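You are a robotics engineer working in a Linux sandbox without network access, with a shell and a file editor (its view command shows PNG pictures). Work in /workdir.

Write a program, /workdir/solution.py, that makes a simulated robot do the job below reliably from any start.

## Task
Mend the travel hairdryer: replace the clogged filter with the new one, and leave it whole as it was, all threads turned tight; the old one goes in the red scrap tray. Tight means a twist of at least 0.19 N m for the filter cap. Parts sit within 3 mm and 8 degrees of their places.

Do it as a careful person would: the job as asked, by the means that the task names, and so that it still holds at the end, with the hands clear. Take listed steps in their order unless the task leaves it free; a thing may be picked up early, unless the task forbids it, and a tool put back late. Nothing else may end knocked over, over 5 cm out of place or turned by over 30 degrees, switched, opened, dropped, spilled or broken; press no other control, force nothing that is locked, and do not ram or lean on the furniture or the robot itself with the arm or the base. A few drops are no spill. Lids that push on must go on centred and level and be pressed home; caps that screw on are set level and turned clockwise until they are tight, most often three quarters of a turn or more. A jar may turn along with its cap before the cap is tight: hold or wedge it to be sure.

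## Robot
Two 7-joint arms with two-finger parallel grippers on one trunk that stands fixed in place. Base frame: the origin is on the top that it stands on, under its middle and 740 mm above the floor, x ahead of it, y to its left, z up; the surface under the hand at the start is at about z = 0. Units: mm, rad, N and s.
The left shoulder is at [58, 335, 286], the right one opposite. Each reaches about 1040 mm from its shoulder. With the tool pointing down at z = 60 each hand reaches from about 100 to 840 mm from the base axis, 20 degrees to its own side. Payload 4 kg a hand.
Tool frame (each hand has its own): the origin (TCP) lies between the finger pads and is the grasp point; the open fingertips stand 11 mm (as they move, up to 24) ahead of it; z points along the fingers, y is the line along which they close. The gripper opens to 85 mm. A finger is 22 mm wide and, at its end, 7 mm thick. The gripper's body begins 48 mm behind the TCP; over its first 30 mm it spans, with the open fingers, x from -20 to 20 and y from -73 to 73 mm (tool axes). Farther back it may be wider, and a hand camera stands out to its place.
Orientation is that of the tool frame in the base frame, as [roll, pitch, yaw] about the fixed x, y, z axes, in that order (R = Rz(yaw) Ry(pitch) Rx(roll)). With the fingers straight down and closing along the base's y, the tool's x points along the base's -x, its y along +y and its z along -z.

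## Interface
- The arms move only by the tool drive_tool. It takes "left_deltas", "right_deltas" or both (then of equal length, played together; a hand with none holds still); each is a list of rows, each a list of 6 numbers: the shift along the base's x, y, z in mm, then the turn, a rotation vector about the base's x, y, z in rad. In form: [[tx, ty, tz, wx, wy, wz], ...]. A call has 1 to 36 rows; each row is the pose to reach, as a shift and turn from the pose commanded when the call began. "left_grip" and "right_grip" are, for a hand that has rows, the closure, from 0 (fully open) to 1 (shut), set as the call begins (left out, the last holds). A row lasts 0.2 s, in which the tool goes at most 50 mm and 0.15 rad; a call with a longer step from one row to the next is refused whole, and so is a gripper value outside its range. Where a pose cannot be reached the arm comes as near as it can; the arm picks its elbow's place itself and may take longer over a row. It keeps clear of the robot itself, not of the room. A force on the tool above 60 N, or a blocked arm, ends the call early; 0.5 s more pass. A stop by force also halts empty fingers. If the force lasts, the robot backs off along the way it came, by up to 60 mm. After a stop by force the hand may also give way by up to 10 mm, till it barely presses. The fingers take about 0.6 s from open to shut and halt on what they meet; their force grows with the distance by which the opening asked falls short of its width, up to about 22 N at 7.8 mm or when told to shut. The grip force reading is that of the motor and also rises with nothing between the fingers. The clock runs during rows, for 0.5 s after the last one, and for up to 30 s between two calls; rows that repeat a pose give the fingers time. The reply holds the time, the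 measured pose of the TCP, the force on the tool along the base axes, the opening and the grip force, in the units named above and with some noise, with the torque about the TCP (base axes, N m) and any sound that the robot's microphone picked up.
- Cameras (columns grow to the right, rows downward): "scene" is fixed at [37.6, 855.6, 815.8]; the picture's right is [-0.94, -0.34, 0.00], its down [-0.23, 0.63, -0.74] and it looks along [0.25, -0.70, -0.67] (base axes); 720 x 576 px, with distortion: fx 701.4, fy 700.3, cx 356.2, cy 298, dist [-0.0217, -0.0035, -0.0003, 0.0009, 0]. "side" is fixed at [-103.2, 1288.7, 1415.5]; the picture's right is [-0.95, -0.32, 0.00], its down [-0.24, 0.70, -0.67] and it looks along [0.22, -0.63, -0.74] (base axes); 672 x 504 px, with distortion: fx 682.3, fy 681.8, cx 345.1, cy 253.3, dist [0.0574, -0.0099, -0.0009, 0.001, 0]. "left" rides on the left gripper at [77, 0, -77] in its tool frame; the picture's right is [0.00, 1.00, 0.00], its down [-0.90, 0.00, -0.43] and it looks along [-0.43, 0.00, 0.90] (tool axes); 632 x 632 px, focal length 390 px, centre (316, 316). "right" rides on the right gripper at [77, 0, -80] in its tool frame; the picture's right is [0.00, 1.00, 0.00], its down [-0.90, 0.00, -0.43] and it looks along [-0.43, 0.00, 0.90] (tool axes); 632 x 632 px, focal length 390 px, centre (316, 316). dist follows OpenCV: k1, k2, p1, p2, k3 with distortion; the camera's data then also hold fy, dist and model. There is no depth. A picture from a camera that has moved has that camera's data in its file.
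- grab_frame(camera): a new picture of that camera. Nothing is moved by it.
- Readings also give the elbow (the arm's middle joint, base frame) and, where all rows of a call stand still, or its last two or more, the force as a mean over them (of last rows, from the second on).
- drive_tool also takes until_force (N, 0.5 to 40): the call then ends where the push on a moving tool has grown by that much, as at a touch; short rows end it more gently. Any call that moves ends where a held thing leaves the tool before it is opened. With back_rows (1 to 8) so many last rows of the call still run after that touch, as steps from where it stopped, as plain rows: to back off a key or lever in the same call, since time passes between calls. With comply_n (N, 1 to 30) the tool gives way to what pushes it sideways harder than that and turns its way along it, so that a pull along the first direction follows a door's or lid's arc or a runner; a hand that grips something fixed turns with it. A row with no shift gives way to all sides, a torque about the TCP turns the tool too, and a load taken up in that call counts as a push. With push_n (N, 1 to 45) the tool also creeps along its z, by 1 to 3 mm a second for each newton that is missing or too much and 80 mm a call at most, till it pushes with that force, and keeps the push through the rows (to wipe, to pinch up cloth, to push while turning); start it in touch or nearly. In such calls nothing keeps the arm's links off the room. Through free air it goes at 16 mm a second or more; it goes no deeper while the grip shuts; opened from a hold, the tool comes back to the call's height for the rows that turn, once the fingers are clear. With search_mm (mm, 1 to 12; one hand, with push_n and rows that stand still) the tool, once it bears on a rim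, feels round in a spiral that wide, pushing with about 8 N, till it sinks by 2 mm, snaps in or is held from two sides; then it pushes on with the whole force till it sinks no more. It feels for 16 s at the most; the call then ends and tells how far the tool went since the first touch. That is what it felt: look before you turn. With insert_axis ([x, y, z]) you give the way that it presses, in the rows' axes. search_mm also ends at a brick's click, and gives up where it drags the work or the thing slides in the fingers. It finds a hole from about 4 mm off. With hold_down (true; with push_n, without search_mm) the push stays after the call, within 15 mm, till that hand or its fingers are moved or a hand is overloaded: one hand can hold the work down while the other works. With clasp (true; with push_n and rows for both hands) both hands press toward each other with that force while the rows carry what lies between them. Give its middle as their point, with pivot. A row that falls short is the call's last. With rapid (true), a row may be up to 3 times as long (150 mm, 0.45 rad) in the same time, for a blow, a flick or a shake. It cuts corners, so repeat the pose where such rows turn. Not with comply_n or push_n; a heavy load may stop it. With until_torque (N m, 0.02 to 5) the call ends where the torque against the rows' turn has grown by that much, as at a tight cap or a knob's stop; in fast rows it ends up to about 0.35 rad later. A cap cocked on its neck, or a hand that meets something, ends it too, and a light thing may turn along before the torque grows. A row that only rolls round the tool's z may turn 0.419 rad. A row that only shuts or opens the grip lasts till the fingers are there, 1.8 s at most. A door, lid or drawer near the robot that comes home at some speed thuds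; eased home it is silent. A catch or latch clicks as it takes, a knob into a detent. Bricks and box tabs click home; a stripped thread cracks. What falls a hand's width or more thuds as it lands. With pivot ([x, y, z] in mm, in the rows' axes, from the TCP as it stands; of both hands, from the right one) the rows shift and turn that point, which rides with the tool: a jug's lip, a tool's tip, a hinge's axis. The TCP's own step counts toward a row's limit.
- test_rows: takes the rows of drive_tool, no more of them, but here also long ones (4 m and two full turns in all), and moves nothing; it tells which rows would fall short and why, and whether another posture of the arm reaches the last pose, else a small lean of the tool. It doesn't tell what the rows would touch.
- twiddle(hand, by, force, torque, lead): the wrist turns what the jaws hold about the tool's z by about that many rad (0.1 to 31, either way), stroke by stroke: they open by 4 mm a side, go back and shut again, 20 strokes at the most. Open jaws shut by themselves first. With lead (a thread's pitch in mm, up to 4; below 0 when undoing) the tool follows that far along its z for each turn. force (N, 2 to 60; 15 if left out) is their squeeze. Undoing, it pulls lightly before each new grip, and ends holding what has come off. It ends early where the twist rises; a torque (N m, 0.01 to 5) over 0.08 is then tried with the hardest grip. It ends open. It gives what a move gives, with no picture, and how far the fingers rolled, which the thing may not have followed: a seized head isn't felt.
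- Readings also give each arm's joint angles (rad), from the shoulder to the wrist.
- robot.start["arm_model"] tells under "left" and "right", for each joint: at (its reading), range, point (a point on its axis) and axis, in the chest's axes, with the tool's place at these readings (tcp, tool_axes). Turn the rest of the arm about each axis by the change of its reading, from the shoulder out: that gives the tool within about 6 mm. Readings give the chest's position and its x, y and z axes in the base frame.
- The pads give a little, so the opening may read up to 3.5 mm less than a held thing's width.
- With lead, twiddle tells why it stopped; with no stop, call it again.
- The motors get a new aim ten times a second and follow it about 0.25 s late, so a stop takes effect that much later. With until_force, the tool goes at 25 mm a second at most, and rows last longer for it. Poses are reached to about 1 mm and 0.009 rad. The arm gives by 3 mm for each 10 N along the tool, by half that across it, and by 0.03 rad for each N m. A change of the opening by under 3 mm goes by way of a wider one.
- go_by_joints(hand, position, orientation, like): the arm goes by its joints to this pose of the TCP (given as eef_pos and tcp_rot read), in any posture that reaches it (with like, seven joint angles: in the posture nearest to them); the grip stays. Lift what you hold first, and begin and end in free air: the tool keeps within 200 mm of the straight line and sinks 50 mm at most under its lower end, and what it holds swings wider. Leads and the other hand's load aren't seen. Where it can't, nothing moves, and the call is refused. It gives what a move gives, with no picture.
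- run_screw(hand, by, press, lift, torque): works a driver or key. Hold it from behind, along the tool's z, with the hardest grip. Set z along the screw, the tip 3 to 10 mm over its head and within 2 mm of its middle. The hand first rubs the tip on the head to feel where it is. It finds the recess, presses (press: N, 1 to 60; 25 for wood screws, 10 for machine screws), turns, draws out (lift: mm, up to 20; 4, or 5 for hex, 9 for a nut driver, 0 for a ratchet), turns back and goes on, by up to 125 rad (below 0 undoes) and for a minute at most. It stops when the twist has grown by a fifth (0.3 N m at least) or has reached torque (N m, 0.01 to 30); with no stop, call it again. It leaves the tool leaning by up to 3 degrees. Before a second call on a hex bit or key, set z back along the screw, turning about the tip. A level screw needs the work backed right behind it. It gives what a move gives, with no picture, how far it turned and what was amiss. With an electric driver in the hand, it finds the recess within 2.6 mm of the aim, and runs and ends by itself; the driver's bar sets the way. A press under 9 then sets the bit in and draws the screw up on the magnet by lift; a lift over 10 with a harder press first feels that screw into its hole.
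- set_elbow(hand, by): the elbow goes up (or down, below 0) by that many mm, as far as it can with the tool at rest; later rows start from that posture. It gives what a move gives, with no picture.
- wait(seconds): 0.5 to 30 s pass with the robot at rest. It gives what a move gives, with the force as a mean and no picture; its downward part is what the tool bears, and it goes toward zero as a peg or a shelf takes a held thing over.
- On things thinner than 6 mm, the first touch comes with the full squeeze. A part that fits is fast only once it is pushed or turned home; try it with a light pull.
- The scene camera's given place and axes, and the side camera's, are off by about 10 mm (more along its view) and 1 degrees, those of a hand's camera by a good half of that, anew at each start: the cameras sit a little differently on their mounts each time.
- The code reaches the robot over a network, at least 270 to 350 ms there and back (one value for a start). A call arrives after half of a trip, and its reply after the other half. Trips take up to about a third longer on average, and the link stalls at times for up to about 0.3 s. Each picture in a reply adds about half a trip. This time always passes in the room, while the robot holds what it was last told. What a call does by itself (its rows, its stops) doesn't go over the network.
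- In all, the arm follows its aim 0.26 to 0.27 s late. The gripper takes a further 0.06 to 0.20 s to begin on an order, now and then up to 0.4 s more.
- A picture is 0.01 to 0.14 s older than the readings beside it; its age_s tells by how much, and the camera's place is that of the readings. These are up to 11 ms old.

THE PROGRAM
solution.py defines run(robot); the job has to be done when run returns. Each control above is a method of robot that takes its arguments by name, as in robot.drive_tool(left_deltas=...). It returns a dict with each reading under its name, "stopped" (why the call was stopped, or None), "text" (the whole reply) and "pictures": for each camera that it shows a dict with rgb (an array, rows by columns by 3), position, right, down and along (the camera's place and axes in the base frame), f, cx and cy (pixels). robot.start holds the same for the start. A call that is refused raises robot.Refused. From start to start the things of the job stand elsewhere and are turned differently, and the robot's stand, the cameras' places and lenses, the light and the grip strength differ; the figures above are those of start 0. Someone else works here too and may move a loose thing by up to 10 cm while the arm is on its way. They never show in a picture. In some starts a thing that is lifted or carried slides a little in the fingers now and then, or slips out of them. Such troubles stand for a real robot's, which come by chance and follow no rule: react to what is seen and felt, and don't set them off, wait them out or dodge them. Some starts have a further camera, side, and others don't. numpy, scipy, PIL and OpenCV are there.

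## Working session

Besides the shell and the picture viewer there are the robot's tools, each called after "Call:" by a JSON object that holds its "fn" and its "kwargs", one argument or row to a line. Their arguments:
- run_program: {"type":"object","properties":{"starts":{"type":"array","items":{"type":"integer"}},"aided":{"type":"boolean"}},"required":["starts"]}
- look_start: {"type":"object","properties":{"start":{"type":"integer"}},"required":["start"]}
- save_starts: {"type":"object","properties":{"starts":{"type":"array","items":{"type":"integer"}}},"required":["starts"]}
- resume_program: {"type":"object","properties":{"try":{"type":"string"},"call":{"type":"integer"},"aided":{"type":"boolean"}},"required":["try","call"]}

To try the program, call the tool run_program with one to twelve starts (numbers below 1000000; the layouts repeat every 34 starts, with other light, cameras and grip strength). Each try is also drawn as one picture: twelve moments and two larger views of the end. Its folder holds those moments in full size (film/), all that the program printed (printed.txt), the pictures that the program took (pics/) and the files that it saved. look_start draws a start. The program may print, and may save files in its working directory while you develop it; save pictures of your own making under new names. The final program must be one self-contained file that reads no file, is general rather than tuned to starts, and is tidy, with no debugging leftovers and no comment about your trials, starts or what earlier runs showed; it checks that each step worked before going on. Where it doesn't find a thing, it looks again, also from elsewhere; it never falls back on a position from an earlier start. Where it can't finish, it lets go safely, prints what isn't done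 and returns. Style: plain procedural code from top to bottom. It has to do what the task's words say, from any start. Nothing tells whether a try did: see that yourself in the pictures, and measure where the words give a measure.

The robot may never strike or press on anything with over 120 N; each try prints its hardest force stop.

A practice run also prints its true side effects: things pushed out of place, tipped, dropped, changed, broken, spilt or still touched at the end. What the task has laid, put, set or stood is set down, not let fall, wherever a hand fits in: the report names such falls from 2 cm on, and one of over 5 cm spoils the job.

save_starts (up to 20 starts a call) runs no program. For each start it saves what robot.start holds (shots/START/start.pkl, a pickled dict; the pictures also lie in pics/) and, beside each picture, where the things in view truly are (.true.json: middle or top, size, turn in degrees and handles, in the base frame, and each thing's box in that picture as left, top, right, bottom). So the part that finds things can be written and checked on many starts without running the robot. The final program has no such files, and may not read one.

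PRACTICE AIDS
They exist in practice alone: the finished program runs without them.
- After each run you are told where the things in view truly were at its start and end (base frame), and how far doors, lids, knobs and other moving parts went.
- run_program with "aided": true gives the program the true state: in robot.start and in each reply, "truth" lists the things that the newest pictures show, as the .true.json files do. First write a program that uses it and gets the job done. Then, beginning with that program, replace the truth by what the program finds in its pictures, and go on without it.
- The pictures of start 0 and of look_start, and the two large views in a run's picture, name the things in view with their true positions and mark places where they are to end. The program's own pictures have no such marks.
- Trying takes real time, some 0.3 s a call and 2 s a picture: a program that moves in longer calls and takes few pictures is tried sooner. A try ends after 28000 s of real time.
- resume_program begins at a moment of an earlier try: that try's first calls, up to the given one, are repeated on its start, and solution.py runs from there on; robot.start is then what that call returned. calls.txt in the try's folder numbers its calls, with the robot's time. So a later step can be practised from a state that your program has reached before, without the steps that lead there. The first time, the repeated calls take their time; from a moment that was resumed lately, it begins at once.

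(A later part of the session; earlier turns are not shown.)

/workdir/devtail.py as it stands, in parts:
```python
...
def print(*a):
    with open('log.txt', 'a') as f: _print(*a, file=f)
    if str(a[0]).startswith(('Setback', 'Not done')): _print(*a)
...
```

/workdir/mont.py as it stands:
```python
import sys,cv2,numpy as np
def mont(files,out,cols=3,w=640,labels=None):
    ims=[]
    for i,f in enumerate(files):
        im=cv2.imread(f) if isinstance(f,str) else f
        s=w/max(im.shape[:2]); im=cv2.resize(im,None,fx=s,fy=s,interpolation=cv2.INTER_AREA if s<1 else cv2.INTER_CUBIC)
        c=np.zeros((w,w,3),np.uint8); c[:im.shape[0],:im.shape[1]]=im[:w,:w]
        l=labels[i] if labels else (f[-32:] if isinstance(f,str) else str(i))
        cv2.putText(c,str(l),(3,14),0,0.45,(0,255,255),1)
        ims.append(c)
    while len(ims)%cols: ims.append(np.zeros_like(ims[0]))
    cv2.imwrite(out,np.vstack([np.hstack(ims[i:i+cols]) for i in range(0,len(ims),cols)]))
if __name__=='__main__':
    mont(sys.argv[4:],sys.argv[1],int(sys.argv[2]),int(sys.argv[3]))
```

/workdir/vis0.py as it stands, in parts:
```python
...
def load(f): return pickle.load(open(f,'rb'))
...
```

```bash
cd /workdir && for s in 6 19 30 25; do echo "=== $s"; d=runs/018_start$s; n=$(grep -n '^DROP' $d/log.txt | head -1 | cut -d: -f1); sed -n "$((n-2)),$((n+34))p" $d/log.txt | cut -c1-200 | sed 's/ q\[[^]]*\]//'; done
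```

```text
=== 6
#32 130s drive take_cap_off<insist<run l p[154.1, 551.0, 220.0] r[0.0, 1.17] w56.8  
#34 133s drive hover<set_aside<take_cap_off l p[284.9, 448.0, 220.1] r[0.0, 0.48] w56.8  
DROP cap
#35 135s drive hover<set_aside<take_cap_off l p[317.5, 367.1, 220.8] r[0.0, 0.15] w64.6  ['heard: thud']
Setback: the cap has left the fingers
#36 136s drive set_opening<insist<run l p[317.4, 367.6, 220.6] r[0.0, 0.15] w77.0  
#37 138s drive rise<insist<run l p[317.4, 367.6, 220.6] r[0.0, 0.15] w77.0  
#38 139s drive rise<look_around<search l p[317.7, 367.5, 301.3] r[-0.0, 0.15] w84.8  
#39 look left look<look_around<search
#40 142s drive look_around<search<pick_up l p[318.2, 367.4, 260.2] r[0.0, -0.55] w84.8  
#41 look left look<look_around<search
#42 146s drive look_around<search<pick_up l p[318.4, 367.9, 260.0] r[0.0, 0.84] w84.8  
#43 look left look<look_around<search
    cap: level[173.9 540.3 175.5] top[166.7 545.5 169. ] score 0.71 tilt 5.3 tone 0.70 contrast 0.67
    cap: level[176.4 531.8 175.5] top[151.4 556.4 156.4] score 0.85 tilt 1.9 tone 0.68 contrast 0.54
    cap: level[133.5 532.2 175.5] top[144.9 527.2 183.1] score 0.00 tilt 0.0 tone 0.00 contrast 0.00
#44 150s drive travel<pick_up<take_cap_off l p[175.5, 531.3, 220.8] r[0.0, 1.17] w74.9  
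#45 look left look<confirm<pick_up
    cap: level[162.6 552.6 175.5] top[162.1 552.1 174.2] score 0.43 tilt 0.7 tone 0.57 contrast 0.46
Setback: the cap is not where it was
#46 153s drive set_opening<insist<run l p[175.9, 531.3, 220.8] r[0.0, 1.17] w84.9  
#47 154s drive rise<insist<run l p[175.9, 531.3, 220.8] r[0.0, 1.17] w84.9  
#48 156s drive rise<look_around<search l p[176.3, 531.9, 299.9] r[0.0, 1.17] w84.9  
#49 look left look<look_around<search
#50 159s drive look_around<search<pick_up l p[176.3, 532.0, 260.4] r[0.0, 0.34] w84.9  
#51 look left look<look_around<search
#52 163s drive look_around<search<pick_up l p[176.0, 531.0, 260.3] r[0.0, 1.75] w84.9  
#53 look left look<look_around<search
#54 166s drive travel<pick_up<take_cap_off l p[160.6, 556.0, 219.7] r[0.0, 1.18] w74.6  
#55 look left look<confirm<pick_up
    cap: level[158.1 556.6 166.5] top[155.3 550.8 156.2] score 0.72 tilt 0.3 tone 0.62 contrast 0.79
#56 168s drive pick_up<take_cap_off<insist l p[154.8, 550.6, 191.7] r[0.0, 1.18] w74.6  
#57 look left look<confirm<pick_up
    cap: level[155.1 550.5 156.2] top[155.1 550.6 156.2] score 0.71 tilt 1.1 tone 0.53 contrast 0.77
#58 170s drive home_in<pick_up<take_cap_off l p[154.7, 550.7, 188.6] r[0.0, 1.18] w74.6  
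#59 171s drive home_in<pick_up<take_cap_off l p[154.7, 550.5, 186.1] r[0.0, 1.18] w74.6  
#60 172s drive home_in<pick_up<take_cap_off l p[155.0, 550.8, 183.9] r[0.0, 1.18] w74.6  
=== 19
#32 131s drive take_cap_off<insist<run l p[154.9, 553.2, 218.6] r[0.0, 1.17] w57.4  
#34 133s drive hover<set_aside<take_cap_off l p[101.9, 569.8, 220.4] r[0.0, 1.39] w57.4  
DROP cap
#35 135s drive hover<set_aside<take_cap_off l p[21.1, 575.4, 220.0] r[0.0, 1.73] w65.1  ['heard: thud']
Setback: the cap has left the fingers
#36 137s drive set_opening<insist<run l p[21.5, 575.6, 219.9] r[-0.0, 1.72] w77.1  
#37 138s drive rise<insist<run l p[21.5, 575.6, 219.9] r[-0.0, 1.72] w77.1  
#38 139s drive rise<look_around<search l p[23.7, 576.5, 301.6] r[-0.0, 1.72] w85.1  
#39 look left look<look_around<search
#40 142s drive look_around<search<pick_up l p[23.6, 575.3, 259.8] r[0.0, 1.02] w85.1  
#41 look left look<look_around<search
#42 146s drive look_around<search<pick_up l p[22.1, 575.5, 260.3] r[0.0, 2.43] w85.1  
#43 look left look<look_around<search
#44 152s drive travel<pick_up<take_cap_off l p[148.5, 555.3, 219.3] r[0.0, 1.18] w75.1  
#45 look left look<confirm<pick_up
    cap: level[156.2 557.2 166.5] top[154.  551.2 154.5] score 0.75 tilt 2.1 tone 0.60 contrast 0.68
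#46 154s drive pick_up<take_cap_off<insist l p[155.3, 550.4, 188.4] r[0.0, 1.18] w75.1  
#47 look left look<confirm<pick_up
    cap: level[152.8 549.3 154.5] top[149.9 543.5 145. ] score 0.81 tilt 4.7 tone 0.60 contrast 1.07
#48 156s drive home_in<pick_up<take_cap_off l p[151.0, 545.2, 176.9] r[0.0, 1.18] w75.1  
#49 157s drive home_in<pick_up<take_cap_off l p[151.1, 544.1, 174.4] r[0.0, 1.18] w75.1  
#50 158s drive home_in<pick_up<take_cap_off l p[148.6, 544.1, 172.6] r[0.0, 1.18] w75.1  
#51 159s drive home_in<pick_up<take_cap_off l p[149.4, 543.0, 171.1] r[0.0, 1.18] w75.1  
#52 160s drive home_in<pick_up<take_cap_off l p[149.9, 543.9, 170.2] r[0.0, 1.18] w75.1  
#53 161s drive home_in<pick_up<take_cap_off l p[148.9, 544.2, 169.0] r[0.0, 1.18] w75.1  
#54 164s drive touch<pick_up<take_cap_off l p[148.9, 543.0, 140.4] r[0.0, 1.18] w75.1  
#55 176s twidd twiddle<pick_up<take_cap_off l p[150.7, 538.9, 142.4] r[0.01, 1.56] w76.5 it turns too hard, or the strokes slip, at about 1.24 N m ['fingers rol
Setback: the cap has not come off
#56 178s drive set_opening<insist<run l p[150.7, 538.9, 142.4] r[0.01, 1.56] w85.2  
#57 180s drive rise<insist<run l p[149.1, 538.9, 220.9] r[0.01, 1.56] w85.2  
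#58 181s drive travel<pick_up<take_cap_off l p[150.6, 544.2, 220.0] r[-0.0, 1.18] w75.4  
#59 look left look<confirm<pick_up
    cap: level[149.3 548.  145. ] top[148.3 546.2 140.5] score 0.79 tilt 0.5 tone 0.60 contrast 1.14
#60 183s drive pick_up<take_cap_off<insist l p[148.9, 548.2, 174.9] r[0.0, 1.18] w75.4  
#61 look left look<confirm<pick_up
    cap: level[146.5 541.  140.5] top[148.6 545.5 147.4] score 0.76 tilt 1.2 tone 0.57 contrast 2.20
#62 185s drive home_in<pick_up<take_cap_off l p[146.4, 540.9, 172.8] r[-0.0, 1.18] w75.4  
=== 30
#32 133s drive take_cap_off<insist<run l p[153.0, 553.2, 220.7] r[-0.0, 1.18] w56.8  
#34 135s drive hover<set_aside<take_cap_off l p[74.6, 579.7, 220.3] r[-0.01, 1.52] w56.8  
DROP cap
#35 137s drive hover<set_aside<take_cap_off l p[21.5, 582.2, 220.2] r[0.0, 1.72] w65.1  ['heard: thud']
Setback: the cap has left the fingers
#36 139s drive set_opening<insist<run l p[21.6, 582.2, 220.2] r[0.0, 1.72] w77.1  
#37 140s drive rise<insist<run l p[21.6, 582.2, 220.2] r[0.0, 1.72] w77.1  
#38 142s drive rise<look_around<search l p[21.1, 581.9, 299.9] r[-0.0, 1.72] w84.9  
#39 look left look<look_around<search
#40 145s drive look_around<search<pick_up l p[22.0, 582.5, 260.0] r[-0.0, 1.02] w84.7  
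#41 look left look<look_around<search
#42 149s drive look_around<search<pick_up l p[22.0, 582.6, 259.9] r[0.0, 2.42] w84.7  
#43 look left look<look_around<search
#44 154s drive travel<pick_up<take_cap_off l p[146.6, 556.0, 220.3] r[0.0, 1.18] w74.7  
#45 look left look<confirm<pick_up
    cap: level[154.1 557.  166.5] top[152.5 551.2 155. ] score 0.72 tilt 1.0 tone 0.67 contrast 0.72
#46 156s drive pick_up<take_cap_off<insist l p[152.7, 551.6, 190.4] r[0.0, 1.18] w74.7  
#47 look left look<confirm<pick_up
    cap: level[152.6 550.6 155. ] top[152.4 550.1 154.1] score 0.71 tilt 2.5 tone 0.65 contrast 0.83
#48 158s drive home_in<pick_up<take_cap_off l p[152.1, 550.1, 187.2] r[0.0, 1.18] w74.7  
#49 159s drive home_in<pick_up<take_cap_off l p[152.5, 550.0, 183.7] r[0.0, 1.19] w74.7  
#50 162s drive touch<pick_up<take_cap_off l p[151.9, 550.4, 149.5] r[0.0, 1.18] w74.7  
#51 174s twidd twiddle<pick_up<take_cap_off l p[153.0, 548.6, 151.2] r[0.0, 1.44] w73.1 it turns too hard, or the strokes slip, at about 1.12 N m ['fingers roll
Setback: the cap has not come off
#52 177s drive set_opening<insist<run l p[153.0, 548.6, 151.2] r[0.0, 1.44] w85.3  
#53 178s drive rise<insist<run l p[152.9, 548.3, 221.2] r[-0.0, 1.44] w85.3  
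#54 180s drive travel<pick_up<take_cap_off l p[152.5, 550.0, 220.5] r[0.0, 1.18] w75.1  
#55 look left look<confirm<pick_up
    cap: level[151.7 550.3 154.1] top[148.7 542.6 137.6] score 0.82 tilt 3.6 tone 0.67 contrast 1.04
#56 182s drive pick_up<take_cap_off<insist l p[148.7, 542.5, 172.6] r[0.0, 1.18] w75.1  
#57 look left look<confirm<pick_up
    cap: level[147.5 538.8 137.6] top[149.3 543.6 145.3] score 0.79 tilt 1.1 tone 0.47 contrast 1.83
#58 184s drive home_in<pick_up<take_cap_off l p[147.8, 539.1, 169.7] r[0.0, 1.18] w75.1  
#59 185s drive home_in<pick_up<take_cap_off l p[146.7, 539.5, 167.2] r[0.0, 1.18] w75.1  
#60 186s drive home_in<pick_up<take_cap_off l p[147.8, 538.7, 165.4] r[0.0, 1.18] w75.1  
#61 189s drive touch<pick_up<take_cap_off l p[147.8, 539.0, 132.5] r[0.0, 1.18] w75.1  
#62 191s drive set_opening<pick_up<take_cap_off l p[148.0, 538.9, 132.7] r[0.0, 1.18] w60.1  
=== 25
#30 124s drive rise<pick_up<take_cap_off r p[203.9, 301.4, 219.9] r[-0.0, 2.31] w56.9  
#31 127s drive take_cap_off<insist<run r p[203.2, 302.0, 218.4] r[-0.0, 1.35] w56.9  
DROP cap
#33 129s drive hover<set_aside<take_cap_off r p[237.6, 245.7, 219.7] r[-0.0, 1.01] w65.6  
Setback: the cap has left the fingers
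#34 131s drive set_opening<insist<run r p[237.5, 246.0, 219.5] r[-0.0, 1.01] w77.8  
#35 132s drive rise<insist<run r p[237.5, 246.0, 219.5] r[-0.0, 1.01] w77.8  
#36 134s drive rise<look_around<search r p[236.8, 245.8, 301.6] r[-0.0, 1.01] w85.0  
#37 look right look<look_around<search
#38 136s drive look_around<search<pick_up r p[239.2, 247.3, 258.9] r[0.0, 0.57] w85.0  
#39 look right look<look_around<search
#40 140s drive look_around<search<pick_up r p[239.1, 246.3, 260.3] r[0.0, 1.97] w85.0  
#41 look right look<look_around<search
#42 145s drive travel<pick_up<take_cap_off r p[210.5, 301.3, 220.0] r[0.0, 0.74] w75.2  
#43 look right look<confirm<pick_up
    cap: level[209.  304.8 166.5] top[204.7 301.4 156.4] score 0.75 tilt 1.2 tone 0.72 contrast 0.90
#44 147s drive pick_up<take_cap_off<insist r p[206.1, 300.3, 192.4] r[0.0, 0.75] w75.2  
#45 look right look<confirm<pick_up
    cap: level[203.4 299.9 156.4] top[196.9 294.5 143.7] score 0.80 tilt 4.9 tone 0.65 contrast 1.18
Setback: the cap has moved
#46 150s drive set_opening<insist<run r p[206.3, 299.9, 191.9] r[0.0, 0.75] w85.2  
#47 151s drive rise<insist<run r p[204.5, 300.2, 218.7] r[0.0, 0.75] w85.2  
#49 153s drive hover<pick_up<take_cap_off r p[197.1, 293.9, 219.6] r[-0.0, 0.57] w75.1  
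#50 look right look<confirm<pick_up
    cap: level[198.6 298.2 143.7] top[197.  297.3 139.6] score 0.82 tilt 5.9 tone 0.60 contrast 1.13
#51 155s drive pick_up<take_cap_off<insist r p[198.4, 296.9, 177.3] r[-0.0, 0.57] w75.1  
#52 look right look<confirm<pick_up
    cap: level[194.9 295.6 143.7] top[195.8 296.1 145.2] score 0.73 tilt 0.1 tone 0.35 contrast 1.15
#53 157s drive home_in<pick_up<take_cap_off r p[195.4, 296.5, 173.1] r[-0.0, 0.57] w75.1  
#54 158s drive home_in<pick_up<take_cap_off r p[195.2, 295.1, 171.3] r[-0.0, 0.57] w75.1  
#55 159s drive home_in<pick_up<take_cap_off r p[195.0, 295.7, 170.4] r[-0.0, 0.57] w75.1  
#56 162s drive touch<pick_up<take_cap_off r p[194.7, 295.2, 138.7] r[-0.0, 0.57] w75.1  
#57 164s drive set_opening<pick_up<take_cap_off r p[194.1, 295.5, 139.8] r[-0.0, 0.57] w61.2  
#58 166s drive pick_up<take_cap_off<insist r p[194.2, 296.2, 163.8] r[0.0, 0.57] w61.2  
#59 167s drive rise<pick_up<take_cap_off r p[194.9, 294.8, 219.2] r[0.0, 0.57] w61.2  
#60 170s drive take_cap_off<insist<run r p[194.9, 295.8, 218.9] r[0.0, 1.36] w61.2  
#62 173s drive hover<set_aside<take_cap_off r p[257.2, 170.6, 220.4] r[0.0, 0.68] w61.2  
```

```bash
cd /workdir && ls runs | awk -F_ '{print $1}' | uniq -c | tr '\n' ' '; echo; python st.py runs/011_* runs/013_* runs/014_* runs/017_* 2>/dev/null | cut -c1-170; grep -l "left the fingers\|thud" runs/0*/printed.txt runs/0*/log.txt | tr '\n' ' '
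```

```text
      1 003       1 004       1 005       1 006       1 007       3 008      12 009       2 010       5 011       1 012      12 013      12 014       1 015       1 016      12 017      12 018 
runs/009_start3/printed.txt runs/009_start4/printed.txt runs/010_start3/printed.txt runs/018_start10/printed.txt runs/018_start12/printed.txt runs/018_start14/printed.txt runs/018_start16/printed.txt runs/018_start18/printed.txt runs/018_start19/printed.txt runs/018_start2/printed.txt runs/018_start24/printed.txt runs/018_start25/printed.txt runs/018_start30/printed.txt runs/018_start33/printed.txt runs/018_start6/printed.txt runs/018_start10/log.txt runs/018_start12/log.txt runs/018_start14/log.txt runs/018_start16/log.txt runs/018_start18/log.txt runs/018_start19/log.txt runs/018_start2/log.txt runs/018_start24/log.txt runs/018_start25/log.txt runs/018_start30/log.txt runs/018_start33/log.txt runs/018_start6/log.txt 
```

```bash
cd /workdir && for s in 10 14 24 16 33 12; do echo "=== $s"; d=runs/018_start$s; n=$(grep -n '^DROP' $d/log.txt | head -1 | cut -d: -f1); sed -n "$((n)),$((n+60))p" $d/log.txt | grep -v 'look_around\|home_in\|rise<\|set_opening<insist' | head -14 | cut -c1-220 | sed 's/ q\[[^]]*\]//'; done; ls runs/018_start10 runs/018_start10/film
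```

```text
=== 10
DROP new filter
#77 198s drive travel<bring_over_neck<fit_new_filter r p[251.8, 261.9, 241.5] r[-0.0, -0.16] w46.0  ['heard: thud']
Setback: the new filter has left the fingers
#86 214s drive travel<pick_up<bring_over_neck r p[208.9, 301.3, 220.7] r[0.0, 0.75] w56.0  
#87 look right look<confirm<pick_up
    new filter: level[213.5 311.8 160. ] top[216.3 314.5 168.1] score 1.19 tilt 1.4 tone 1.02 contrast 2.37
Setback: the new filter has moved
#90 219s drive travel<pick_up<bring_over_neck r p[216.2, 314.5, 220.7] r[0.0, 0.75] w56.1  
#91 look right look<confirm<pick_up
    new filter: level[215.8 316.  168.1] top[218.2 318.5 174.1] score 1.44 tilt 1.2 tone 1.01 contrast 3.91
#92 221s drive pick_up<bring_over_neck<fit_new_filter r p[218.2, 317.9, 222.0] r[0.0, 0.75] w56.1  
#93 look right look<confirm<pick_up
    new filter: level[218.4 318.8 174.1] top[218.4 318.9 174.3] score 1.44 tilt 1.5 tone 0.99 contrast 3.76
#98 228s drive touch<pick_up<bring_over_neck r p[218.4, 318.6, 181.6] r[0.0, 0.75] w56.1  
=== 14
DROP cap
#31 131s drive hover<set_aside<take_cap_off r p[291.9, 143.6, 219.8] r[-0.0, 1.38] w65.7  ['heard: thud']
Setback: the cap has left the fingers
    cap: level[219.2 285.  175.5] top[219.9 284.4 177.4] score 0.26 tilt 8.7 tone 0.00 contrast 0.00
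    cap: level[218.5 291.  175.5] top[198.8 307.3 151.5] score 0.19 tilt 2.5 tone 0.00 contrast 0.00
    cap: level[222.9 321.8 175.5] top[223.7 320.1 178.1] score 0.00 tilt 0.0 tone 0.00 contrast 0.00
#49 172s drive travel<pick_up<take_cap_off r p[206.1, 302.2, 218.6] r[0.0, 0.75] w75.2  
#50 look right look<confirm<pick_up
    cap: level[206.4 303.4 166.5] top[209.5 306.4 175. ] score 0.85 tilt 0.7 tone 0.79 contrast 1.26
#51 174s drive pick_up<take_cap_off<insist r p[209.9, 304.7, 209.2] r[0.0, 0.75] w75.2  
#52 look right look<confirm<pick_up
    cap: level[210.5 307.  175. ] top[210.1 306.6 174. ] score 0.84 tilt 0.9 tone 0.80 contrast 1.24
#57 182s drive touch<pick_up<take_cap_off r p[209.8, 307.0, 167.7] r[0.0, 0.75] w75.2  
#58 204s twidd twiddle<pick_up<take_cap_off r p[206.2, 303.9, 178.8] r[-0.01, 2.33] w38.4 it has come off its thread and is still held ['fingers rolled: -4.712', 'strokes: 3']
=== 24
DROP cap
#32 127s drive hover<set_aside<take_cap_off r p[311.6, 156.1, 221.6] r[0.0, 1.3] w64.8  ['heard: thud']
Setback: the cap has left the fingers
    cap: level[220.2 291.3 175.5] top[220.8 290.9 176.7] score 0.54 tilt 6.7 tone 0.64 contrast 5.25
    cap: level[221.2 296.1 175.5] top[221.5 295.9 175.8] score 0.19 tilt 0.4 tone 0.00 contrast 0.00
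    cap: level[189.5 295.4 175.5] top[189.5 295.4 175.5] score 0.00 tilt 0.0 tone 0.00 contrast 0.00
#41 145s drive travel<pick_up<take_cap_off r p[219.1, 292.0, 221.3] r[0.0, 0.75] w75.1  
#42 look right look<confirm<pick_up
    cap: level[211.4 306.7 175.5] top[211.3 306.7 175.3] score 0.79 tilt 0.6 tone 0.81 contrast 0.92
Setback: the cap has moved
#45 150s drive travel<pick_up<take_cap_off r p[211.2, 306.7, 220.3] r[0.0, 0.75] w75.1  
#46 look right look<confirm<pick_up
    cap: level[210.4 308.4 175.3] top[210.3 308.3 175.1] score 0.81 tilt 0.6 tone 0.85 contrast 1.03
#47 152s drive pick_up<take_cap_off<insist r p[210.4, 308.3, 209.6] r[0.0, 0.75] w75.1  
=== 16
DROP clogged filter
#51 158s drive hover<scrap_old_filter<insist r p[156.0, 206.2, 221.5] r[-0.01, 0.46] w46.1  ['heard: thud']
Setback: the clogged filter has left the fingers
Setback: no hand gets at the clogged filter
Setback: no hand gets at the clogged filter
Setback: no hand gets at the clogged filter
Setback: no hand gets at the clogged filter
Setback: no hand gets at the clogged filter
Setback: no hand gets at the clogged filter
Setback: no hand gets at the clogged filter
Not done: put the clogged filter in the tray
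Not done: fit the new filter
Not done: screw the cap on tight
yaw 0.7503468941478493 handle 0.06981317007977318 tray namespace(middle=array([125.3, 185.6,   4. ]), yaw=np.float64(2.191045745726024))
=== 33
DROP clogged filter
#55 166s drive hover<scrap_old_filter<insist r p[157.3, 110.6, 219.9] r[-0.0, 1.87] w45.8  ['heard: thud']
Setback: the clogged filter has left the fingers
    clogged filter: level[215.5 285.2 166. ] top[225.9 297.7 137.8] score 0.23 tilt 4.6 tone 0.00 contrast 0.00
    clogged filter: level[203.7 281.7 166. ] top[201.2 298.7 141.3] score 0.18 tilt 2.4 tone 0.00 contrast 0.00
    clogged filter: level[191.3 282.7 166. ] top[193.1 285.3 161.3] score 0.24 tilt 2.3 tone 0.00 contrast 0.00
#73 206s drive travel<pick_up<scrap_old_filter r p[315.0, 238.3, 219.8] r[-0.0, 0.75] w56.4  
#74 look right look<confirm<pick_up
    clogged filter: level[329.5 255.6 160. ] top[334.4 259.6 176.1] score 0.48 tilt 21.9 tone 1.22 contrast 1.06
Setback: the clogged filter is not where it was
#83 test (row 19: the arm would meet the other arm; short by 38.0 mm and 0.017 rad; another posture of the arm reaches 
#84 test (row 23: the arm would meet the other arm; short by 4.0 mm and 0.052 rad; another posture of the arm reaches t
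#85 test (row 21: the arm would meet the other arm; short by 37.0 mm and 0.035 rad; another posture of the arm reaches 
#86 test (row 16: the arm would meet the other arm; short by 4.0 mm and 0.035 rad; another posture of the arm reaches t
=== 12
DROP cap
#30 124s drive hover<set_aside<take_cap_off r p[254.8, 206.4, 220.6] r[-0.0, 1.22] w64.9  
Setback: the cap has left the fingers
#39 140s drive travel<pick_up<take_cap_off r p[200.7, 294.8, 218.0] r[0.0, 0.75] w74.9  
#40 look right look<confirm<pick_up
    cap: level[199.9 294.3 166.5] top[203.1 297.  173.6] score 0.92 tilt 4.5 tone 0.48 contrast 0.90
#41 142s drive pick_up<take_cap_off<insist r p[205.6, 295.7, 207.2] r[0.0, 0.75] w74.9  
#42 look right look<confirm<pick_up
    cap: level[203.5 297.1 173.6] top[203.5 297.2 173.6] score 0.89 tilt 3.8 tone 0.44 contrast 1.03
#48 150s drive touch<pick_up<take_cap_off r p[201.4, 297.7, 167.4] r[0.0, 0.75] w74.9  
#49 183s twidd twiddle<pick_up<take_cap_off r p[200.0, 300.3, 171.7] r[-0.0, -0.6] w71.8 it turns too hard, or the strokes slip, at about 1.19 N m ['fingers rolled: -1.449', 'stroke
Setback: the cap has not come off
#52 189s drive travel<pick_up<take_cap_off r p[204.8, 296.8, 220.2] r[0.0, 0.75] w75.6  
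#53 look right look<confirm<pick_up
runs/018_start10:
calls.txt
film
film.png
log.txt
pics
printed.txt
solution.py

runs/018_start10/film:
00_0s.png
01_14s.png
02_41s.png
03_54s.png
04_130s.png
05_146s.png
06_178s.png
07_200s.png
08_238s.png
09_266s.png
10_313s.png
11_343s.png
```

```bash
cd /workdir && for d in runs/013_* runs/014_* runs/017_*; do python st.py $d 2>/dev/null | cut -c1-150; done; for d in 009_start3 009_start4 010_start3; do echo == $d; grep -n -B3 -A1 "left the fingers\|thud" runs/$d/printed.txt | cut -c1-200 | head -14; done
```

```text
013_start1 ins 1 tw ['-10.8', '11.03'] slide [] low [('cap', 0.09)] fin 166.5 0.6 tests 2 oor 0 unw 0 
013_start10 ins 1 tw ['-10.8', '11.99'] slide [] low [] fin 166.3 0.0 tests 0 oor 0 unw 0 
013_start12 ins 1 tw ['-10.4', '11.81'] slide [] low [] fin 167.2 0.4 tests 6 oor 0 unw 0 
013_start13 ins 1 tw ['-10.6', '11.03'] slide [-2.5, -3.7] low [] fin 166.6 0.1 tests 2 oor 0 unw 0 
013_start14 ins 1 tw ['-10.8', '11.69'] slide [-2.1, -2.8] low [] fin 166.5 0.2 tests 0 oor 0 unw 0 
013_start15 ins 3 tw ['-12.2', '14.08'] slide [] low [] fin 166.6 0.0 tests 2 oor 0 unw 0 
013_start2 ins 1 tw ['-12.4', '12.49'] slide [-2.9, -2.2] low [] fin 166.5 0.7 tests 4 oor 0 unw 0 
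013_start5 ins 0 tw ['-12.2'] slide [] low [] fin 166.4 0.0 tests 6 oor 0 unw 0 
013_start6 ins 1 tw ['-12.2', '12.06'] slide [] low [] fin 166.9 0.3 tests 1 oor 0 unw 0 
013_start7 ins 1 tw ['-10.4', '9.215'] slide [] low [] fin 166.4 0.2 tests 5 oor 0 unw 0 
013_start8 ins 1 tw ['-10.6', '14.83', '9.442'] slide [-4.5, -5.0, -2.5] low [('new', 0.14)] fin 166.4 0.2 tests 0 oor 0 unw 0 
013_start9 ins 1 tw ['-10.8', '15.01', '0.035'] slide [-6.1, -6.1] low [] fin 166.5 0.6 tests 0 oor 0 unw 0 
014_start16 ins 1 tw ['-10.8', '9.215'] slide [] low [] fin 166.3 0.2 tests 0 oor 0 unw 0 
014_start18 ins 1 tw ['-10.8', '9.215'] slide [] low [] fin 166.6 0.0 tests 0 oor 0 unw 0 
014_start19 ins 1 tw ['-12.2', '12.06'] slide [] low [] fin 166.8 0.0 tests 0 oor 0 unw 0 
014_start20 ins 1 tw ['-12.4', '12.40'] slide [-3.2, -2.3] low [] fin 166.5 0.0 tests 8 oor 1 unw 1 
014_start21 ins 1 tw ['-10.8', '11.81'] slide [] low [('cap', 0.08), ('cap', 0.68), ('cap', 0.67)] fin 166.6 0.4 tests 9 oor 3 unw 0 
014_start22 ins 1 tw ['-10.6', '14.83', '0.035'] slide [-7.0, -13.1] low [] fin 166.5 0.4 tests 0 oor 0 unw 0 
014_start23 ins 1 tw ['-12.2', '12.16'] slide [] low [] fin 166.7 0.2 tests 2 oor 0 unw 0 
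014_start24 ins 1 tw ['-10.8', '9.233'] slide [] low [] fin 167.0 0.2 tests 4 oor 0 unw 0 
014_start25 ins 1 tw ['-10.9', '11.01'] slide [] low [] fin 166.6 0.4 tests 0 oor 0 unw 0 
014_start26 ins 1 tw ['-12.2', '9.233'] slide [] low [] fin 166.4 0.4 tests 0 oor 0 unw 0 
014_start27 ins 1 tw ['-12.4', '15.53', '8.744'] slide [-2.3, -2.4] low [] fin 166.6 0.1 tests 6 oor 2 unw 1 
014_start5 ins 1 tw ['-12.2', '9.215'] slide [] low [] fin 166.5 0.2 tests 1 oor 0 unw 0 
017_start21 ins 1 tw ['-10.8', '11.81'] slide [] low [] fin 166.8 0.6 tests 0 oor 0 unw 0 
017_start27 ins 1 tw ['-12.4', '12.51'] slide [] low [] fin 166.5 0.5 tests 0 oor 0 unw 0 
017_start28 ins 5 tw ['-10.8', '11.81'] slide [] low [('new', 0.15)] fin 166.5 0.4 tests 0 oor 0 unw 0 
017_start29 ins 4 tw ['-10.8', '11.03'] slide [] low [] fin 166.8 0.0 tests 0 oor 0 unw 0 
017_start30 ins 1 tw ['-12.2', '9.233'] slide [] low [] fin 166.9 0.4 tests 0 oor 0 unw 0 
017_start31 ins 1 tw ['-10.6', '14.83', '9.442'] slide [] low [] fin 166.9 0.3 tests 0 oor 0 unw 0 
017_start32 ins 1 tw ['-10.6', '11.03'] slide [-1.9, -2.5] low [] fin 166.7 0.1 tests 0 oor 0 unw 0 
017_start33 ins 1 tw ['-10.8', '9.39'] slide [] low [] fin 166.4 0.1 tests 0 oor 0 unw 0 
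017_start41 ins 1 tw ['-10.8', '11.71'] slide [] low [] fin 166.8 0.3 tests 0 oor 0 unw 0 
017_start43 ins 1 tw ['-10.8', '15.01', '0.035'] slide [] low [] fin 166.7 0.4 tests 0 oor 0 unw 0 
017_start49 ins 1 tw ['-12.2', '9.233'] slide [] low [('cap', 0.05)] fin 166.7 0.4 tests 0 oor 0 unw 0 
017_start57 ins 1 tw ['-12.2', '12.14'] slide [-6.2, -6.4] low [] fin 166.7 0.2 tests 0 oor 0 unw 0 
== 009_start3
84- 200.1 drive left p[37.0, 583.8, 32.8] r[3.141, 0.002, 2.433] F[1.0, 0.6, 0.5] w38.1 q[-1.695, 0.511, -0.037, 2.473, 0.105, 0.159, -0.873]  
85-   snap 27 grip_new [('new filter', [38.0, 583.0, 11.0], 0), ('clogged filter', [203.0, 397.0, 15.0], 0), ('filter cap', [320.0, 453.0, 16.0], 0)] [207.0, 390.0, 4.0]
86- 202.2 drive left p[37.0, 584.6, 58.4] r[3.141, 0.002, 2.433] F[0.0, -0.4, 1.2] w38.1 q[-1.716, 0.419, -0.063, 2.447, 0.089, 0.278, -0.859]  
87: 205.8 drive left p[108.2, 547.9, 225.0] r[-3.14, -0.007, 1.623] F[-0.7, 0.2, -0.7] w0.1 q[-1.588, -0.099, -0.211, 2.239, -0.021, 0.995, -0.232] stopped in row 14 (left hand): the held thing left t
88-LOST new filter stopped in row 14 (left hand): the held thing left the tool; the commanded pose is now the measured one
== 009_start4
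59-   snap 20 tray [('new filter', [328.0, 190.0, 11.0], 0), ('clogged filter', [166.0, 216.0, 202.0], 1), ('filter cap', [270.0, 103.0, 16.0], 0)] [153.0, 185.0, 4.0]
60- 165.9 drive right p[165.3, 216.0, 222.0] r[-3.141, 0.002, 2.106] F[0.5, -0.7, -0.7] w38.6 q[1.176, 0.688, -0.398, 1.197, 0.258, 1.306, 0.548]  ['right hand out of reach, approached as far as the a
61- 167.3 drive right p[165.3, 216.0, 222.0] r[-3.141, 0.002, 2.106] F[0.5, 0.0, -0.2] w38.6 q[1.176, 0.688, -0.398, 1.197, 0.258, 1.306, 0.548]  ['right hand out of reach, approached as far as the ar
62: 169.2 drive right p[165.3, 216.0, 222.0] r[-3.142, 0.002, 2.115] F[-0.5, -0.1, -0.2] w51.9 q[1.175, 0.688, -0.4, 1.197, 0.26, 1.306, 0.555]  ['heard: thud']
63- 170.6 drive right p[163.7, 216.3, 276.2] r[-3.142, 0.002, 2.115] F[0.0, 0.2, 0.9] w51.9 q[1.185, 0.658, -0.408, 1.073, 0.248, 1.457, 0.572]  
== 010_start3
95-    new filter: level[156.6 559.5 195. ] top[153.3 551.4 185.3] score 1.35 tilt 0.1 tone 1.09 contrast 1.48
96-#81 213s drive hover<set_aside<top_in_hand l p[301.4, 462.8, 221.0] r[0.0, -0.81] w37.7 q[1.6, -1.0, 1.1, 2.2, 0.8, 1.6, 0.0]  
97-#82 215s drive set_down<set_aside<top_in_hand l p[302.1, 463.5, 70.4] r[0.0, -0.81] w0.0 q[1.7, -1.2, 1.5, 2.4, 1.3, 1.4, -0.2] stopped in row 4 (left hand): the held thing left the tool; the comma
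98:Setback: the new filter has left the fingers
99-#83 217s drive set_opening<insist<run l p[302.1, 463.5, 70.4] r[0.0, -0.81] w12.0 q[1.7, -1.2, 1.5, 2.4, 1.3, 1.4, -0.2]  
```

```bash
cd /workdir && for s in 6 19 30 25 10 14 24 16 33 12 2 18; do d=runs/018_start$s; n=$(grep -n '^DROP' $d/log.txt | head -1 | cut -d: -f1); k=$(sed -n "$n,\$p" $d/log.txt | grep -m1 -o '^#[0-9]* look [a-z]*'); echo $s $k; done; ls runs/018_start6/pics | sed -n 1,60p | tr '\n' ' '; sed -n 36,44p runs/018_start6/calls.txt
```

```text
6 #39 look left
19 #39 look left
30 #39 look left
25 #37 look right
10 #81 look right
14 #35 look right
24 #36 look right
16 #55 look right
33 #59 look right
12 #34 look right
2 #39 look right
18 #93 look right
000_left.json 000_left.png 000_right.json 000_right.png 000_scene.json 000_scene.png 000_side.json 000_side.png 005_left.json 005_left.png 007_left.json 007_left.png 010_left.json 010_left.png 012_left.json 012_left.png 015_left.json 015_left.png 017_left.json 017_left.png 020_left.json 020_left.png 022_left.json 022_left.png 025_left.json 025_left.png 027_left.json 027_left.png 050_left.json 050_left.png 052_left.json 052_left.png 054_left.json 054_left.png 057_left.json 057_left.png 061_left.json 061_left.png 064_left.json 064_left.png 066_left.json 066_left.png 068_left.json 068_left.png 071_left.json 071_left.png 083_left.json 083_left.png 085_left.json 085_left.png 104_left.json 104_left.png 106_left.json 106_left.png 108_left.json 108_left.png 113_left.json 113_left.png 115_left.json 115_left.png 36 136.5 s drive_tool
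37 137.5 s drive_tool
38 138.9 s drive_tool
39 139.2 s grab_frame
40 141.6 s drive_tool
41 141.9 s grab_frame
42 145.5 s drive_tool
43 145.8 s grab_frame
44 150.5 s drive_tool
```

```bash
cd /workdir && ls runs | grep 'start3$'; grep -n "new filter:\|Setback\|thud" runs/011_start3/printed.txt | cut -c1-160; sed -n 84,98p runs/010_start3/printed.txt | cut -c1-170
```

```text
009_start3
010_start3
011_start3
81:    new filter: level[ 39.6 584.6  21.9] top[ 39.1 586.   26.8] score 1.58 tilt 1.6 tone 1.54 contrast 1.03
84:    new filter: level[ 38.9 584.7  21.9] top[ 38.7 585.2  22.7] score 1.43 tilt 0.6 tone 1.02 contrast 0.91
97:    new filter: level[144.6 536.2 246.8] top[145.8 539.1 249.9] score 1.32 tilt 0.7 tone 0.99 contrast 1.96
101:    new filter: level[149.3 550.4 185.2] top[150.8 554.  189. ] score 1.40 tilt 0.6 tone 0.98 contrast 1.88
113:    new filter: level[155.3 554.4 164. ] top[154.7 552.9 161.4] score 1.53 tilt 0.2 tone 1.49 contrast 1.02
134:    new filter: level[154.7 551.9 160. ] top[155.  552.7 162.2] score 1.19 tilt 0.8 tone 1.12 contrast 0.83
#71 195s drive home_in<pick_up<bring_over_neck l p[38.4, 585.8, 48.8] r[0.0, 1.91] w55.9 q[0.6, -1.0, 1.8, 2.5, 1.3, 1.0, -1.7]  
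#72 197s drive touch<pick_up<bring_over_neck l p[38.6, 585.9, 33.3] r[0.0, 1.91] w55.9 q[0.6, -1.1, 1.8, 2.5, 1.4, 1.0, -1.8]  
#73 199s drive set_opening<pick_up<bring_over_neck l p[38.6, 586.0, 33.5] r[0.0, 1.91] w37.7 q[0.6, -1.1, 1.8, 2.5, 1.4, 1.0, -1.8]  
#74 201s drive pick_up<bring_over_neck<fit_new_filter l p[38.3, 586.9, 59.1] r[0.0, 1.91] w37.7 q[0.6, -1.0, 1.7, 2.5, 1.3, 1.0, -1.7]  
#75 203s drive rise<pick_up<bring_over_neck l p[38.7, 586.8, 220.0] r[0.0, 1.91] w37.7 q[0.3, -0.8, 1.2, 2.2, 0.7, 1.4, -1.3]  
#76 205s drive travel<bring_over_neck<fit_new_filter l p[146.9, 539.7, 258.5] r[-0.0, 1.18] w37.7 q[0.6, -0.7, 1.0, 2.2, 0.6, 1.5, -1.0]  
#77 look left look<bring_over_neck<fit_new_filter
    new filter: level[148.  543.8 248.5] top[145.6 538.1 242. ] score 1.29 tilt 0.2 tone 1.07 contrast 1.62
    empty well: level[153.4 552.6 137.2] top[153.6 553.2 139. ] score 1.43 tilt 0.1 tone 0.48 contrast 1.29
#78 207s drive bring_over_neck<fit_new_filter<insist l p[154.7, 552.9, 205.0] r[-0.0, 1.18] w37.7 q[0.7, -0.8, 1.2, 2.3, 0.7, 1.3, -1.1]  
#79 look left look<bring_over_neck<fit_new_filter
    new filter: level[156.6 559.5 195. ] top[153.3 551.4 185.3] score 1.35 tilt 0.1 tone 1.09 contrast 1.48
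#81 213s drive hover<set_aside<top_in_hand l p[301.4, 462.8, 221.0] r[0.0, -0.81] w37.7 q[1.6, -1.0, 1.1, 2.2, 0.8, 1.6, 0.0]  
#82 215s drive set_down<set_aside<top_in_hand l p[302.1, 463.5, 70.4] r[0.0, -0.81] w0.0 q[1.7, -1.2, 1.5, 2.4, 1.3, 1.4, -0.2] stopped in row 4 (left hand): the held thi
Setback: the new filter has left the fingers
```

```bash
cd /workdir && python - <<'E'
import glob,cv2,re
from mont import mont
fs=[];ls=[]
for s in [6,19,30,25,10,14,24,16,33,12,2,18]:
    d=f'runs/018_start{s}'
    L=open(d+'/log.txt').read().split('\n')
    i=[k for k,l in enumerate(L) if l.startswith('DROP')][0]
    n_before=sum(' look ' in l for l in L[:i])
    pics=[p for p in sorted(glob.glob(d+'/pics/*.png')) if not p.split('/')[-1].startswith('000')]
    fs.append(pics[n_before]); ls.append(f'{s} {L[i]} {pics[n_before][-13:]}')
mont(fs,'my/drop_first.png',4,480,ls)
E
```

```text
(no output)
```

View /workdir/my/drop_first.png

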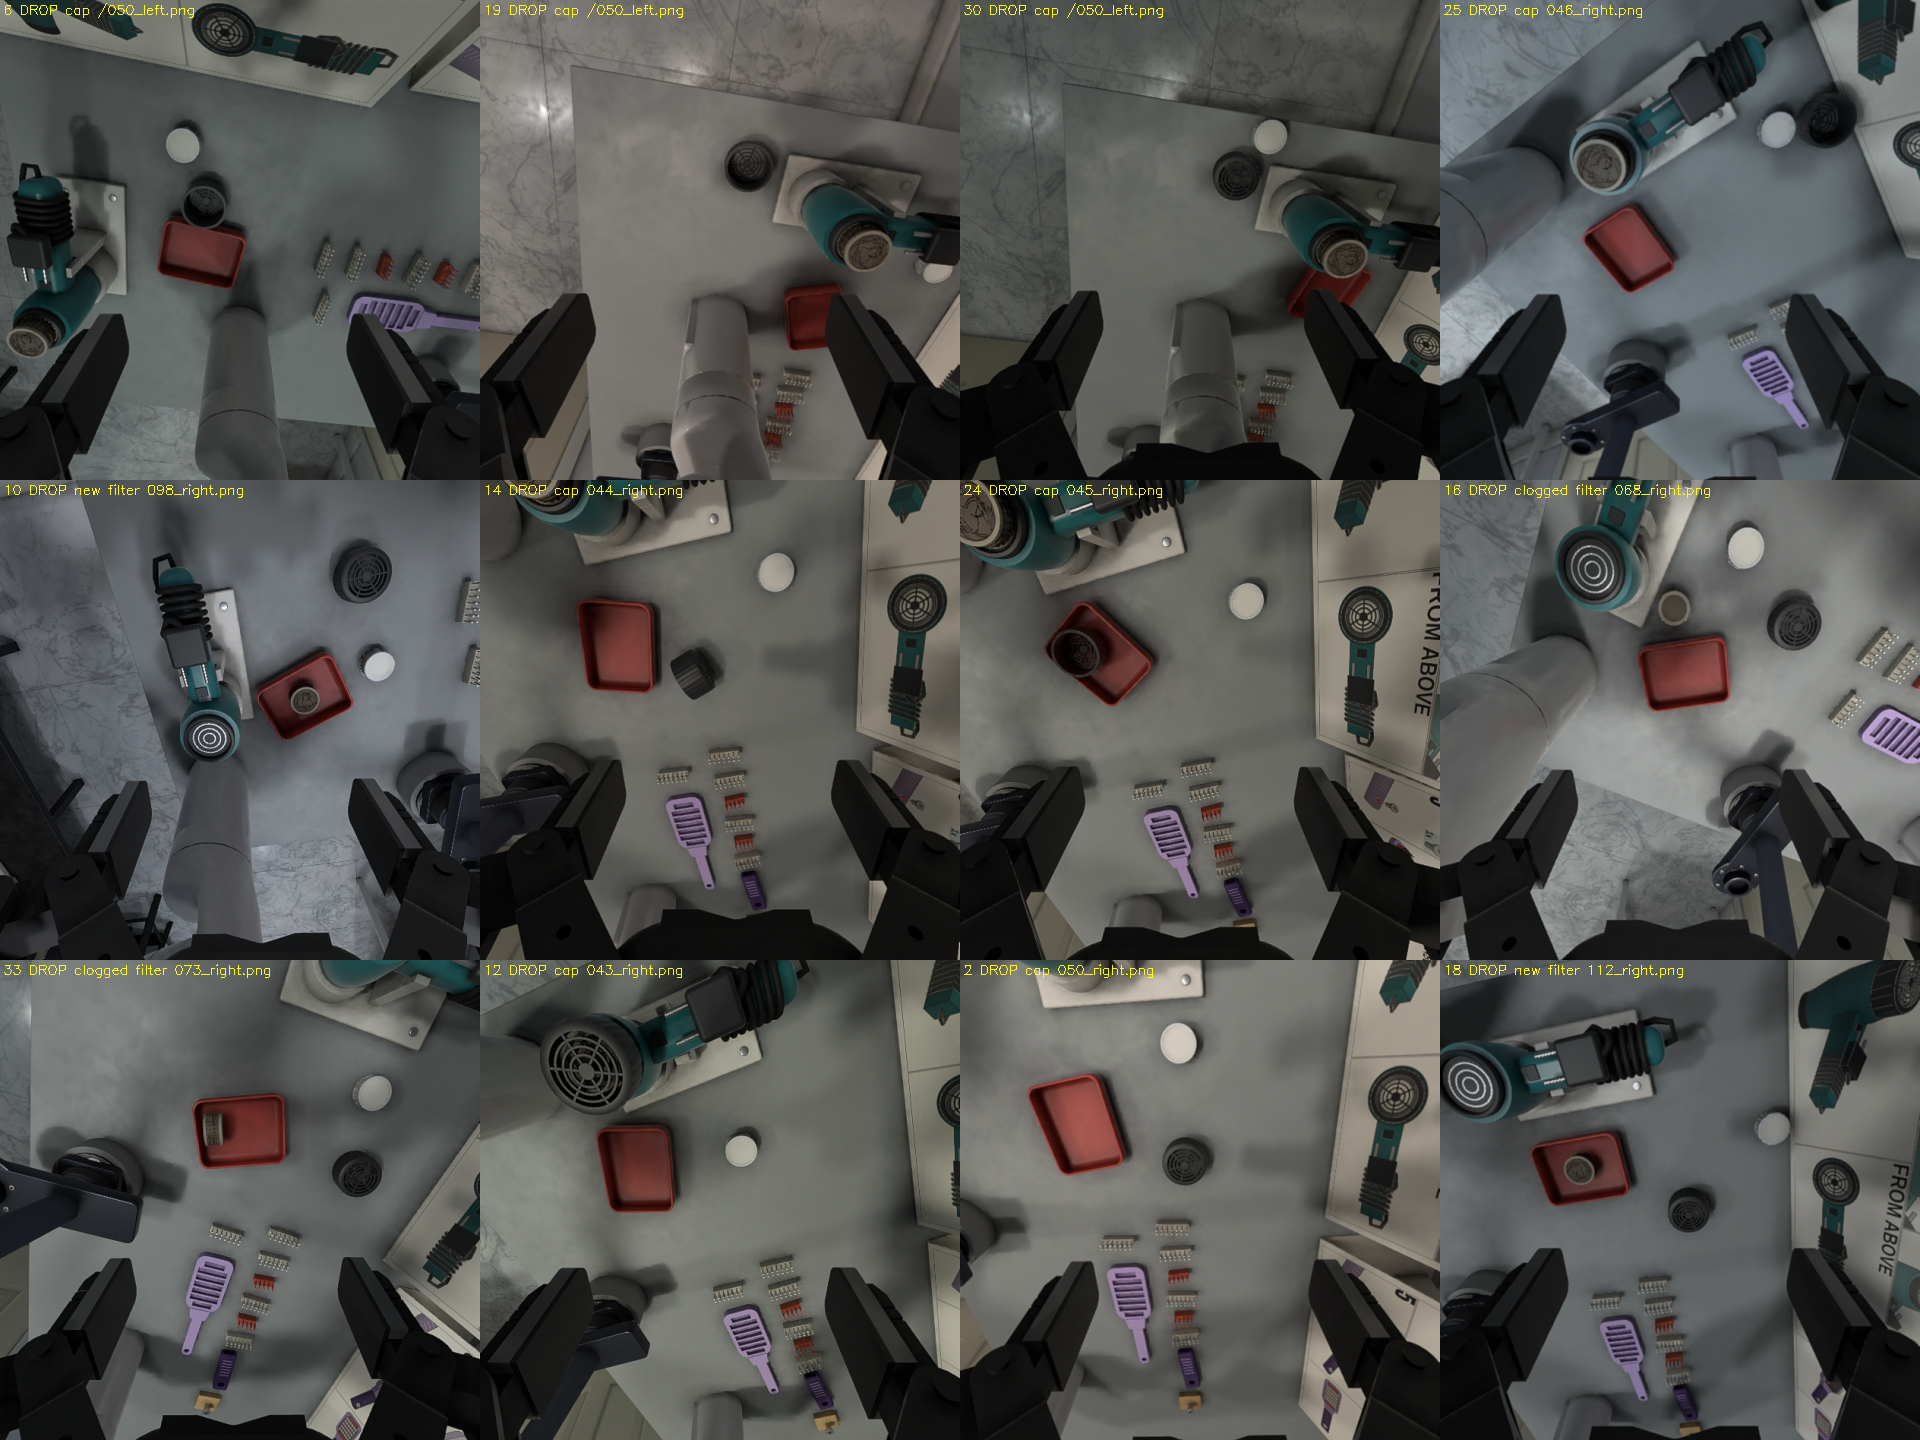

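```bash
cd /workdir && python - <<'E'
import json,glob
f=sorted(glob.glob('shots/0/pics/*right.true.json'))[0]
for t in json.load(open(f))['things'] if isinstance(json.load(open(f)),dict) and 'things' in json.load(open(f)) else json.load(open(f)): print(t)
E
cat runs/018_start6/pics/050_left.json | head -c 700; grep -n "calib" runs/018_start16/log.txt | cut -c1-260
```

```text
{'name': 'new filter', 'centre': [302.0, 376.0, 11.0], 'size': [38.0, 38.0, 22.0], 'yaw': -34.0, 'tilt': 0, 'foot_top_z': [0.0, 22.0]}
{'name': 'filter cap', 'centre': [203.0, 303.0, 151.0], 'size': [57.0, 57.0, 31.0], 'yaw': 0.0, 'tilt': 0, 'foot_top_z': [135.0, 167.0]}
{'name': 'clogged filter', 'centre': [203.0, 303.0, 149.0], 'size': [38.0, 38.0, 22.0], 'yaw': 0.0, 'tilt': 0, 'foot_top_z': [138.0, 160.0]}
{'name': 'scrap tray', 'top': [225.0, 138.0, 4.0], 'size': [104.0, 79.0], 'yaw': -98.0}
{'name': 'long pin row', 'centre': [265.0, -17.0, 14.0], 'size': [10.0, 46.0, 28.0], 'yaw': -94.0, 'tilt': 0, 'foot_top_z': [0.0, 28.0], 'box': [270, 53, 283, 113]}
{'name': 'dryer leaflet', 'centre': [566.0, 179.0, 133.0], 'size': [420.0, 193.0, 265.0], 'yaw': -95.0, 'tilt': 0, 'foot_top_z': [0.0, 265.0], 'box': [241, 273, 632, 609]}
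{'name': 'long pin row', 'centre': [265.0, -62.0, 14.0], 'size': [10.0, 46.0, 28.0], 'yaw': -90.0, 'tilt': 0, 'foot_top_z': [0.0, 28.0], 'box': [216, 54, 237, 113]}
{'name': 'short pin row', 'centre': [265.0, -107.0, 14.0], 'size': [10.0, 32.0, 28.0], 'yaw': -86.0, 'tilt': 0, 'foot_top_z': [0.0, 28.0], 'box': [165, 64, 192, 106]}
{'name': 'red scrap tray', 'centre': [225.0, 138.0, 13.0], 'size': [110.0, 85.0, 25.0], 'yaw': -98.0, 'tilt': 0, 'foot_top_z': [0.0, 25.0], 'box': [380, 0, 528, 92]}
{'name': 'travel dryer', 'centre': [268.0, 303.0, 77.0], 'size': [193.0, 62.0, 134.0], 'yaw': 0.0, 'tilt': 0, 'foot_top_z': [9.0, 144.0]}
{'name': 'long pin row', 'centre': [182.0, -37.0, 14.0], 'size': [10.0, 46.0, 28.0], 'yaw': -94.0, 'tilt': 0, 'foot_top_z': [0.0, 28.0], 'box': [241, 0, 255, 7]}
{'name': 'long pin row', 'centre': [265.0, -152.0, 14.0], 'size': [10.0, 46.0, 28.0], 'yaw': -94.0, 'tilt': 0, 'foot_top_z': [0.0, 28.0], 'box': [115, 55, 144, 115]}
{'name': 'short pin row', 'centre': [265.0, -197.0, 14.0], 'size': [10.0, 32.0, 28.0], 'yaw': -90.0, 'tilt': 0, 'foot_top_z': [0.0, 28.0], 'box': [65, 66, 99, 107]}
{'name': 'brush body', 'centre': [182.0, -197.0, 7.0], 'size': [225.0, 58.0, 14.0], 'yaw': -90.0, 'tilt': 0, 'foot_top_z': [0.0, 14.0], 'box': [61, 0, 196, 18]}
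{'name': 'hairbrush leaflet', 'centre': [581.0, -267.0, 133.0], 'size': [420.0, 193.0, 265.0], 'yaw': -90.0, 'tilt': 0, 'foot_top_z': [0.0, 265.0], 'box': [0, 299, 264, 617]}
{'name': 'long pin row', 'centre': [265.0, -242.0, 14.0], 'size': [10.0, 46.0, 28.0], 'yaw': -86.0, 'tilt': 0, 'foot_top_z': [0.0, 28.0], 'box': [10, 57, 56, 116]}
{"position": [395.0, 378.8, 381.6], "right": [0.1472, -0.9891, 0.0001], "down": [-0.8933, -0.1329, 0.4293], "along": [-0.4246, -0.0633, -0.9032], "f": 390.2, "cx": 316.0, "cy": 316.0, "age_s": 0.033}10:    calib [[202.1, 303.8, 166.5], [284.0, 190.1, 22.0]] {'left': array([-0.7, -8.8,  0.7, -1.4,  0.2,  0.2]), 'right': array([ 0., -0.,  0., -0., -0.,  0.])}
11:#10 30s drive calibrate_on<find_things<insist r p[202.1, 304.6, 280.2] r[0.0, 0.75] w85.1 q[1.4, 0.9, 0.2, 0.4, -0.1, 1.8, -0.6]  
12:#11 look right look<calibrate_on<find_things
14:#12 34s drive calibrate_on<find_things<insist r p[202.3, 303.0, 214.8] r[0.0, -0.55] w85.1 q[1.5, 0.9, 0.3, 0.7, -0.3, 1.5, -1.8]  
15:#13 look right look<calibrate_on<find_things
17:#14 40s drive calibrate_on<find_things<insist r p[202.0, 304.4, 214.7] r[0.0, 2.05] w85.1 q[1.3, 0.9, -0.1, 0.7, 0.1, 1.5, 0.7]  
18:#15 look right look<calibrate_on<find_things
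20:#16 44s drive calibrate_on<find_things<insist r p[202.0, 303.7, 191.5] r[0.0, 1.05] w85.1 q[1.4, 0.9, 0.1, 0.8, -0.1, 1.5, -0.3]  
21:#17 look right look<calibrate_on<find_things
23:    calib [[202.1, 303.8, 166.5], [284.0, 190.1, 22.0], [202.2, 303.0, 166.4]] {'left': array([-0.7, -8.8,  0.7, -1.4,  0.2,  0.2]), 'right': array([ 0.3,  3.6, -7.5,  0.3,  0.2,  0.1])}
24:    calib [[202.2, 303.1, 166.4], [283.6, 188.9, 22.0]] {'left': array([ 0.2, -9.2,  0.3, -1.5,  0.2,  0.4]), 'right': array([ 0.3,  3.6, -7.5,  0.3,  0.2,  0.1])}
```

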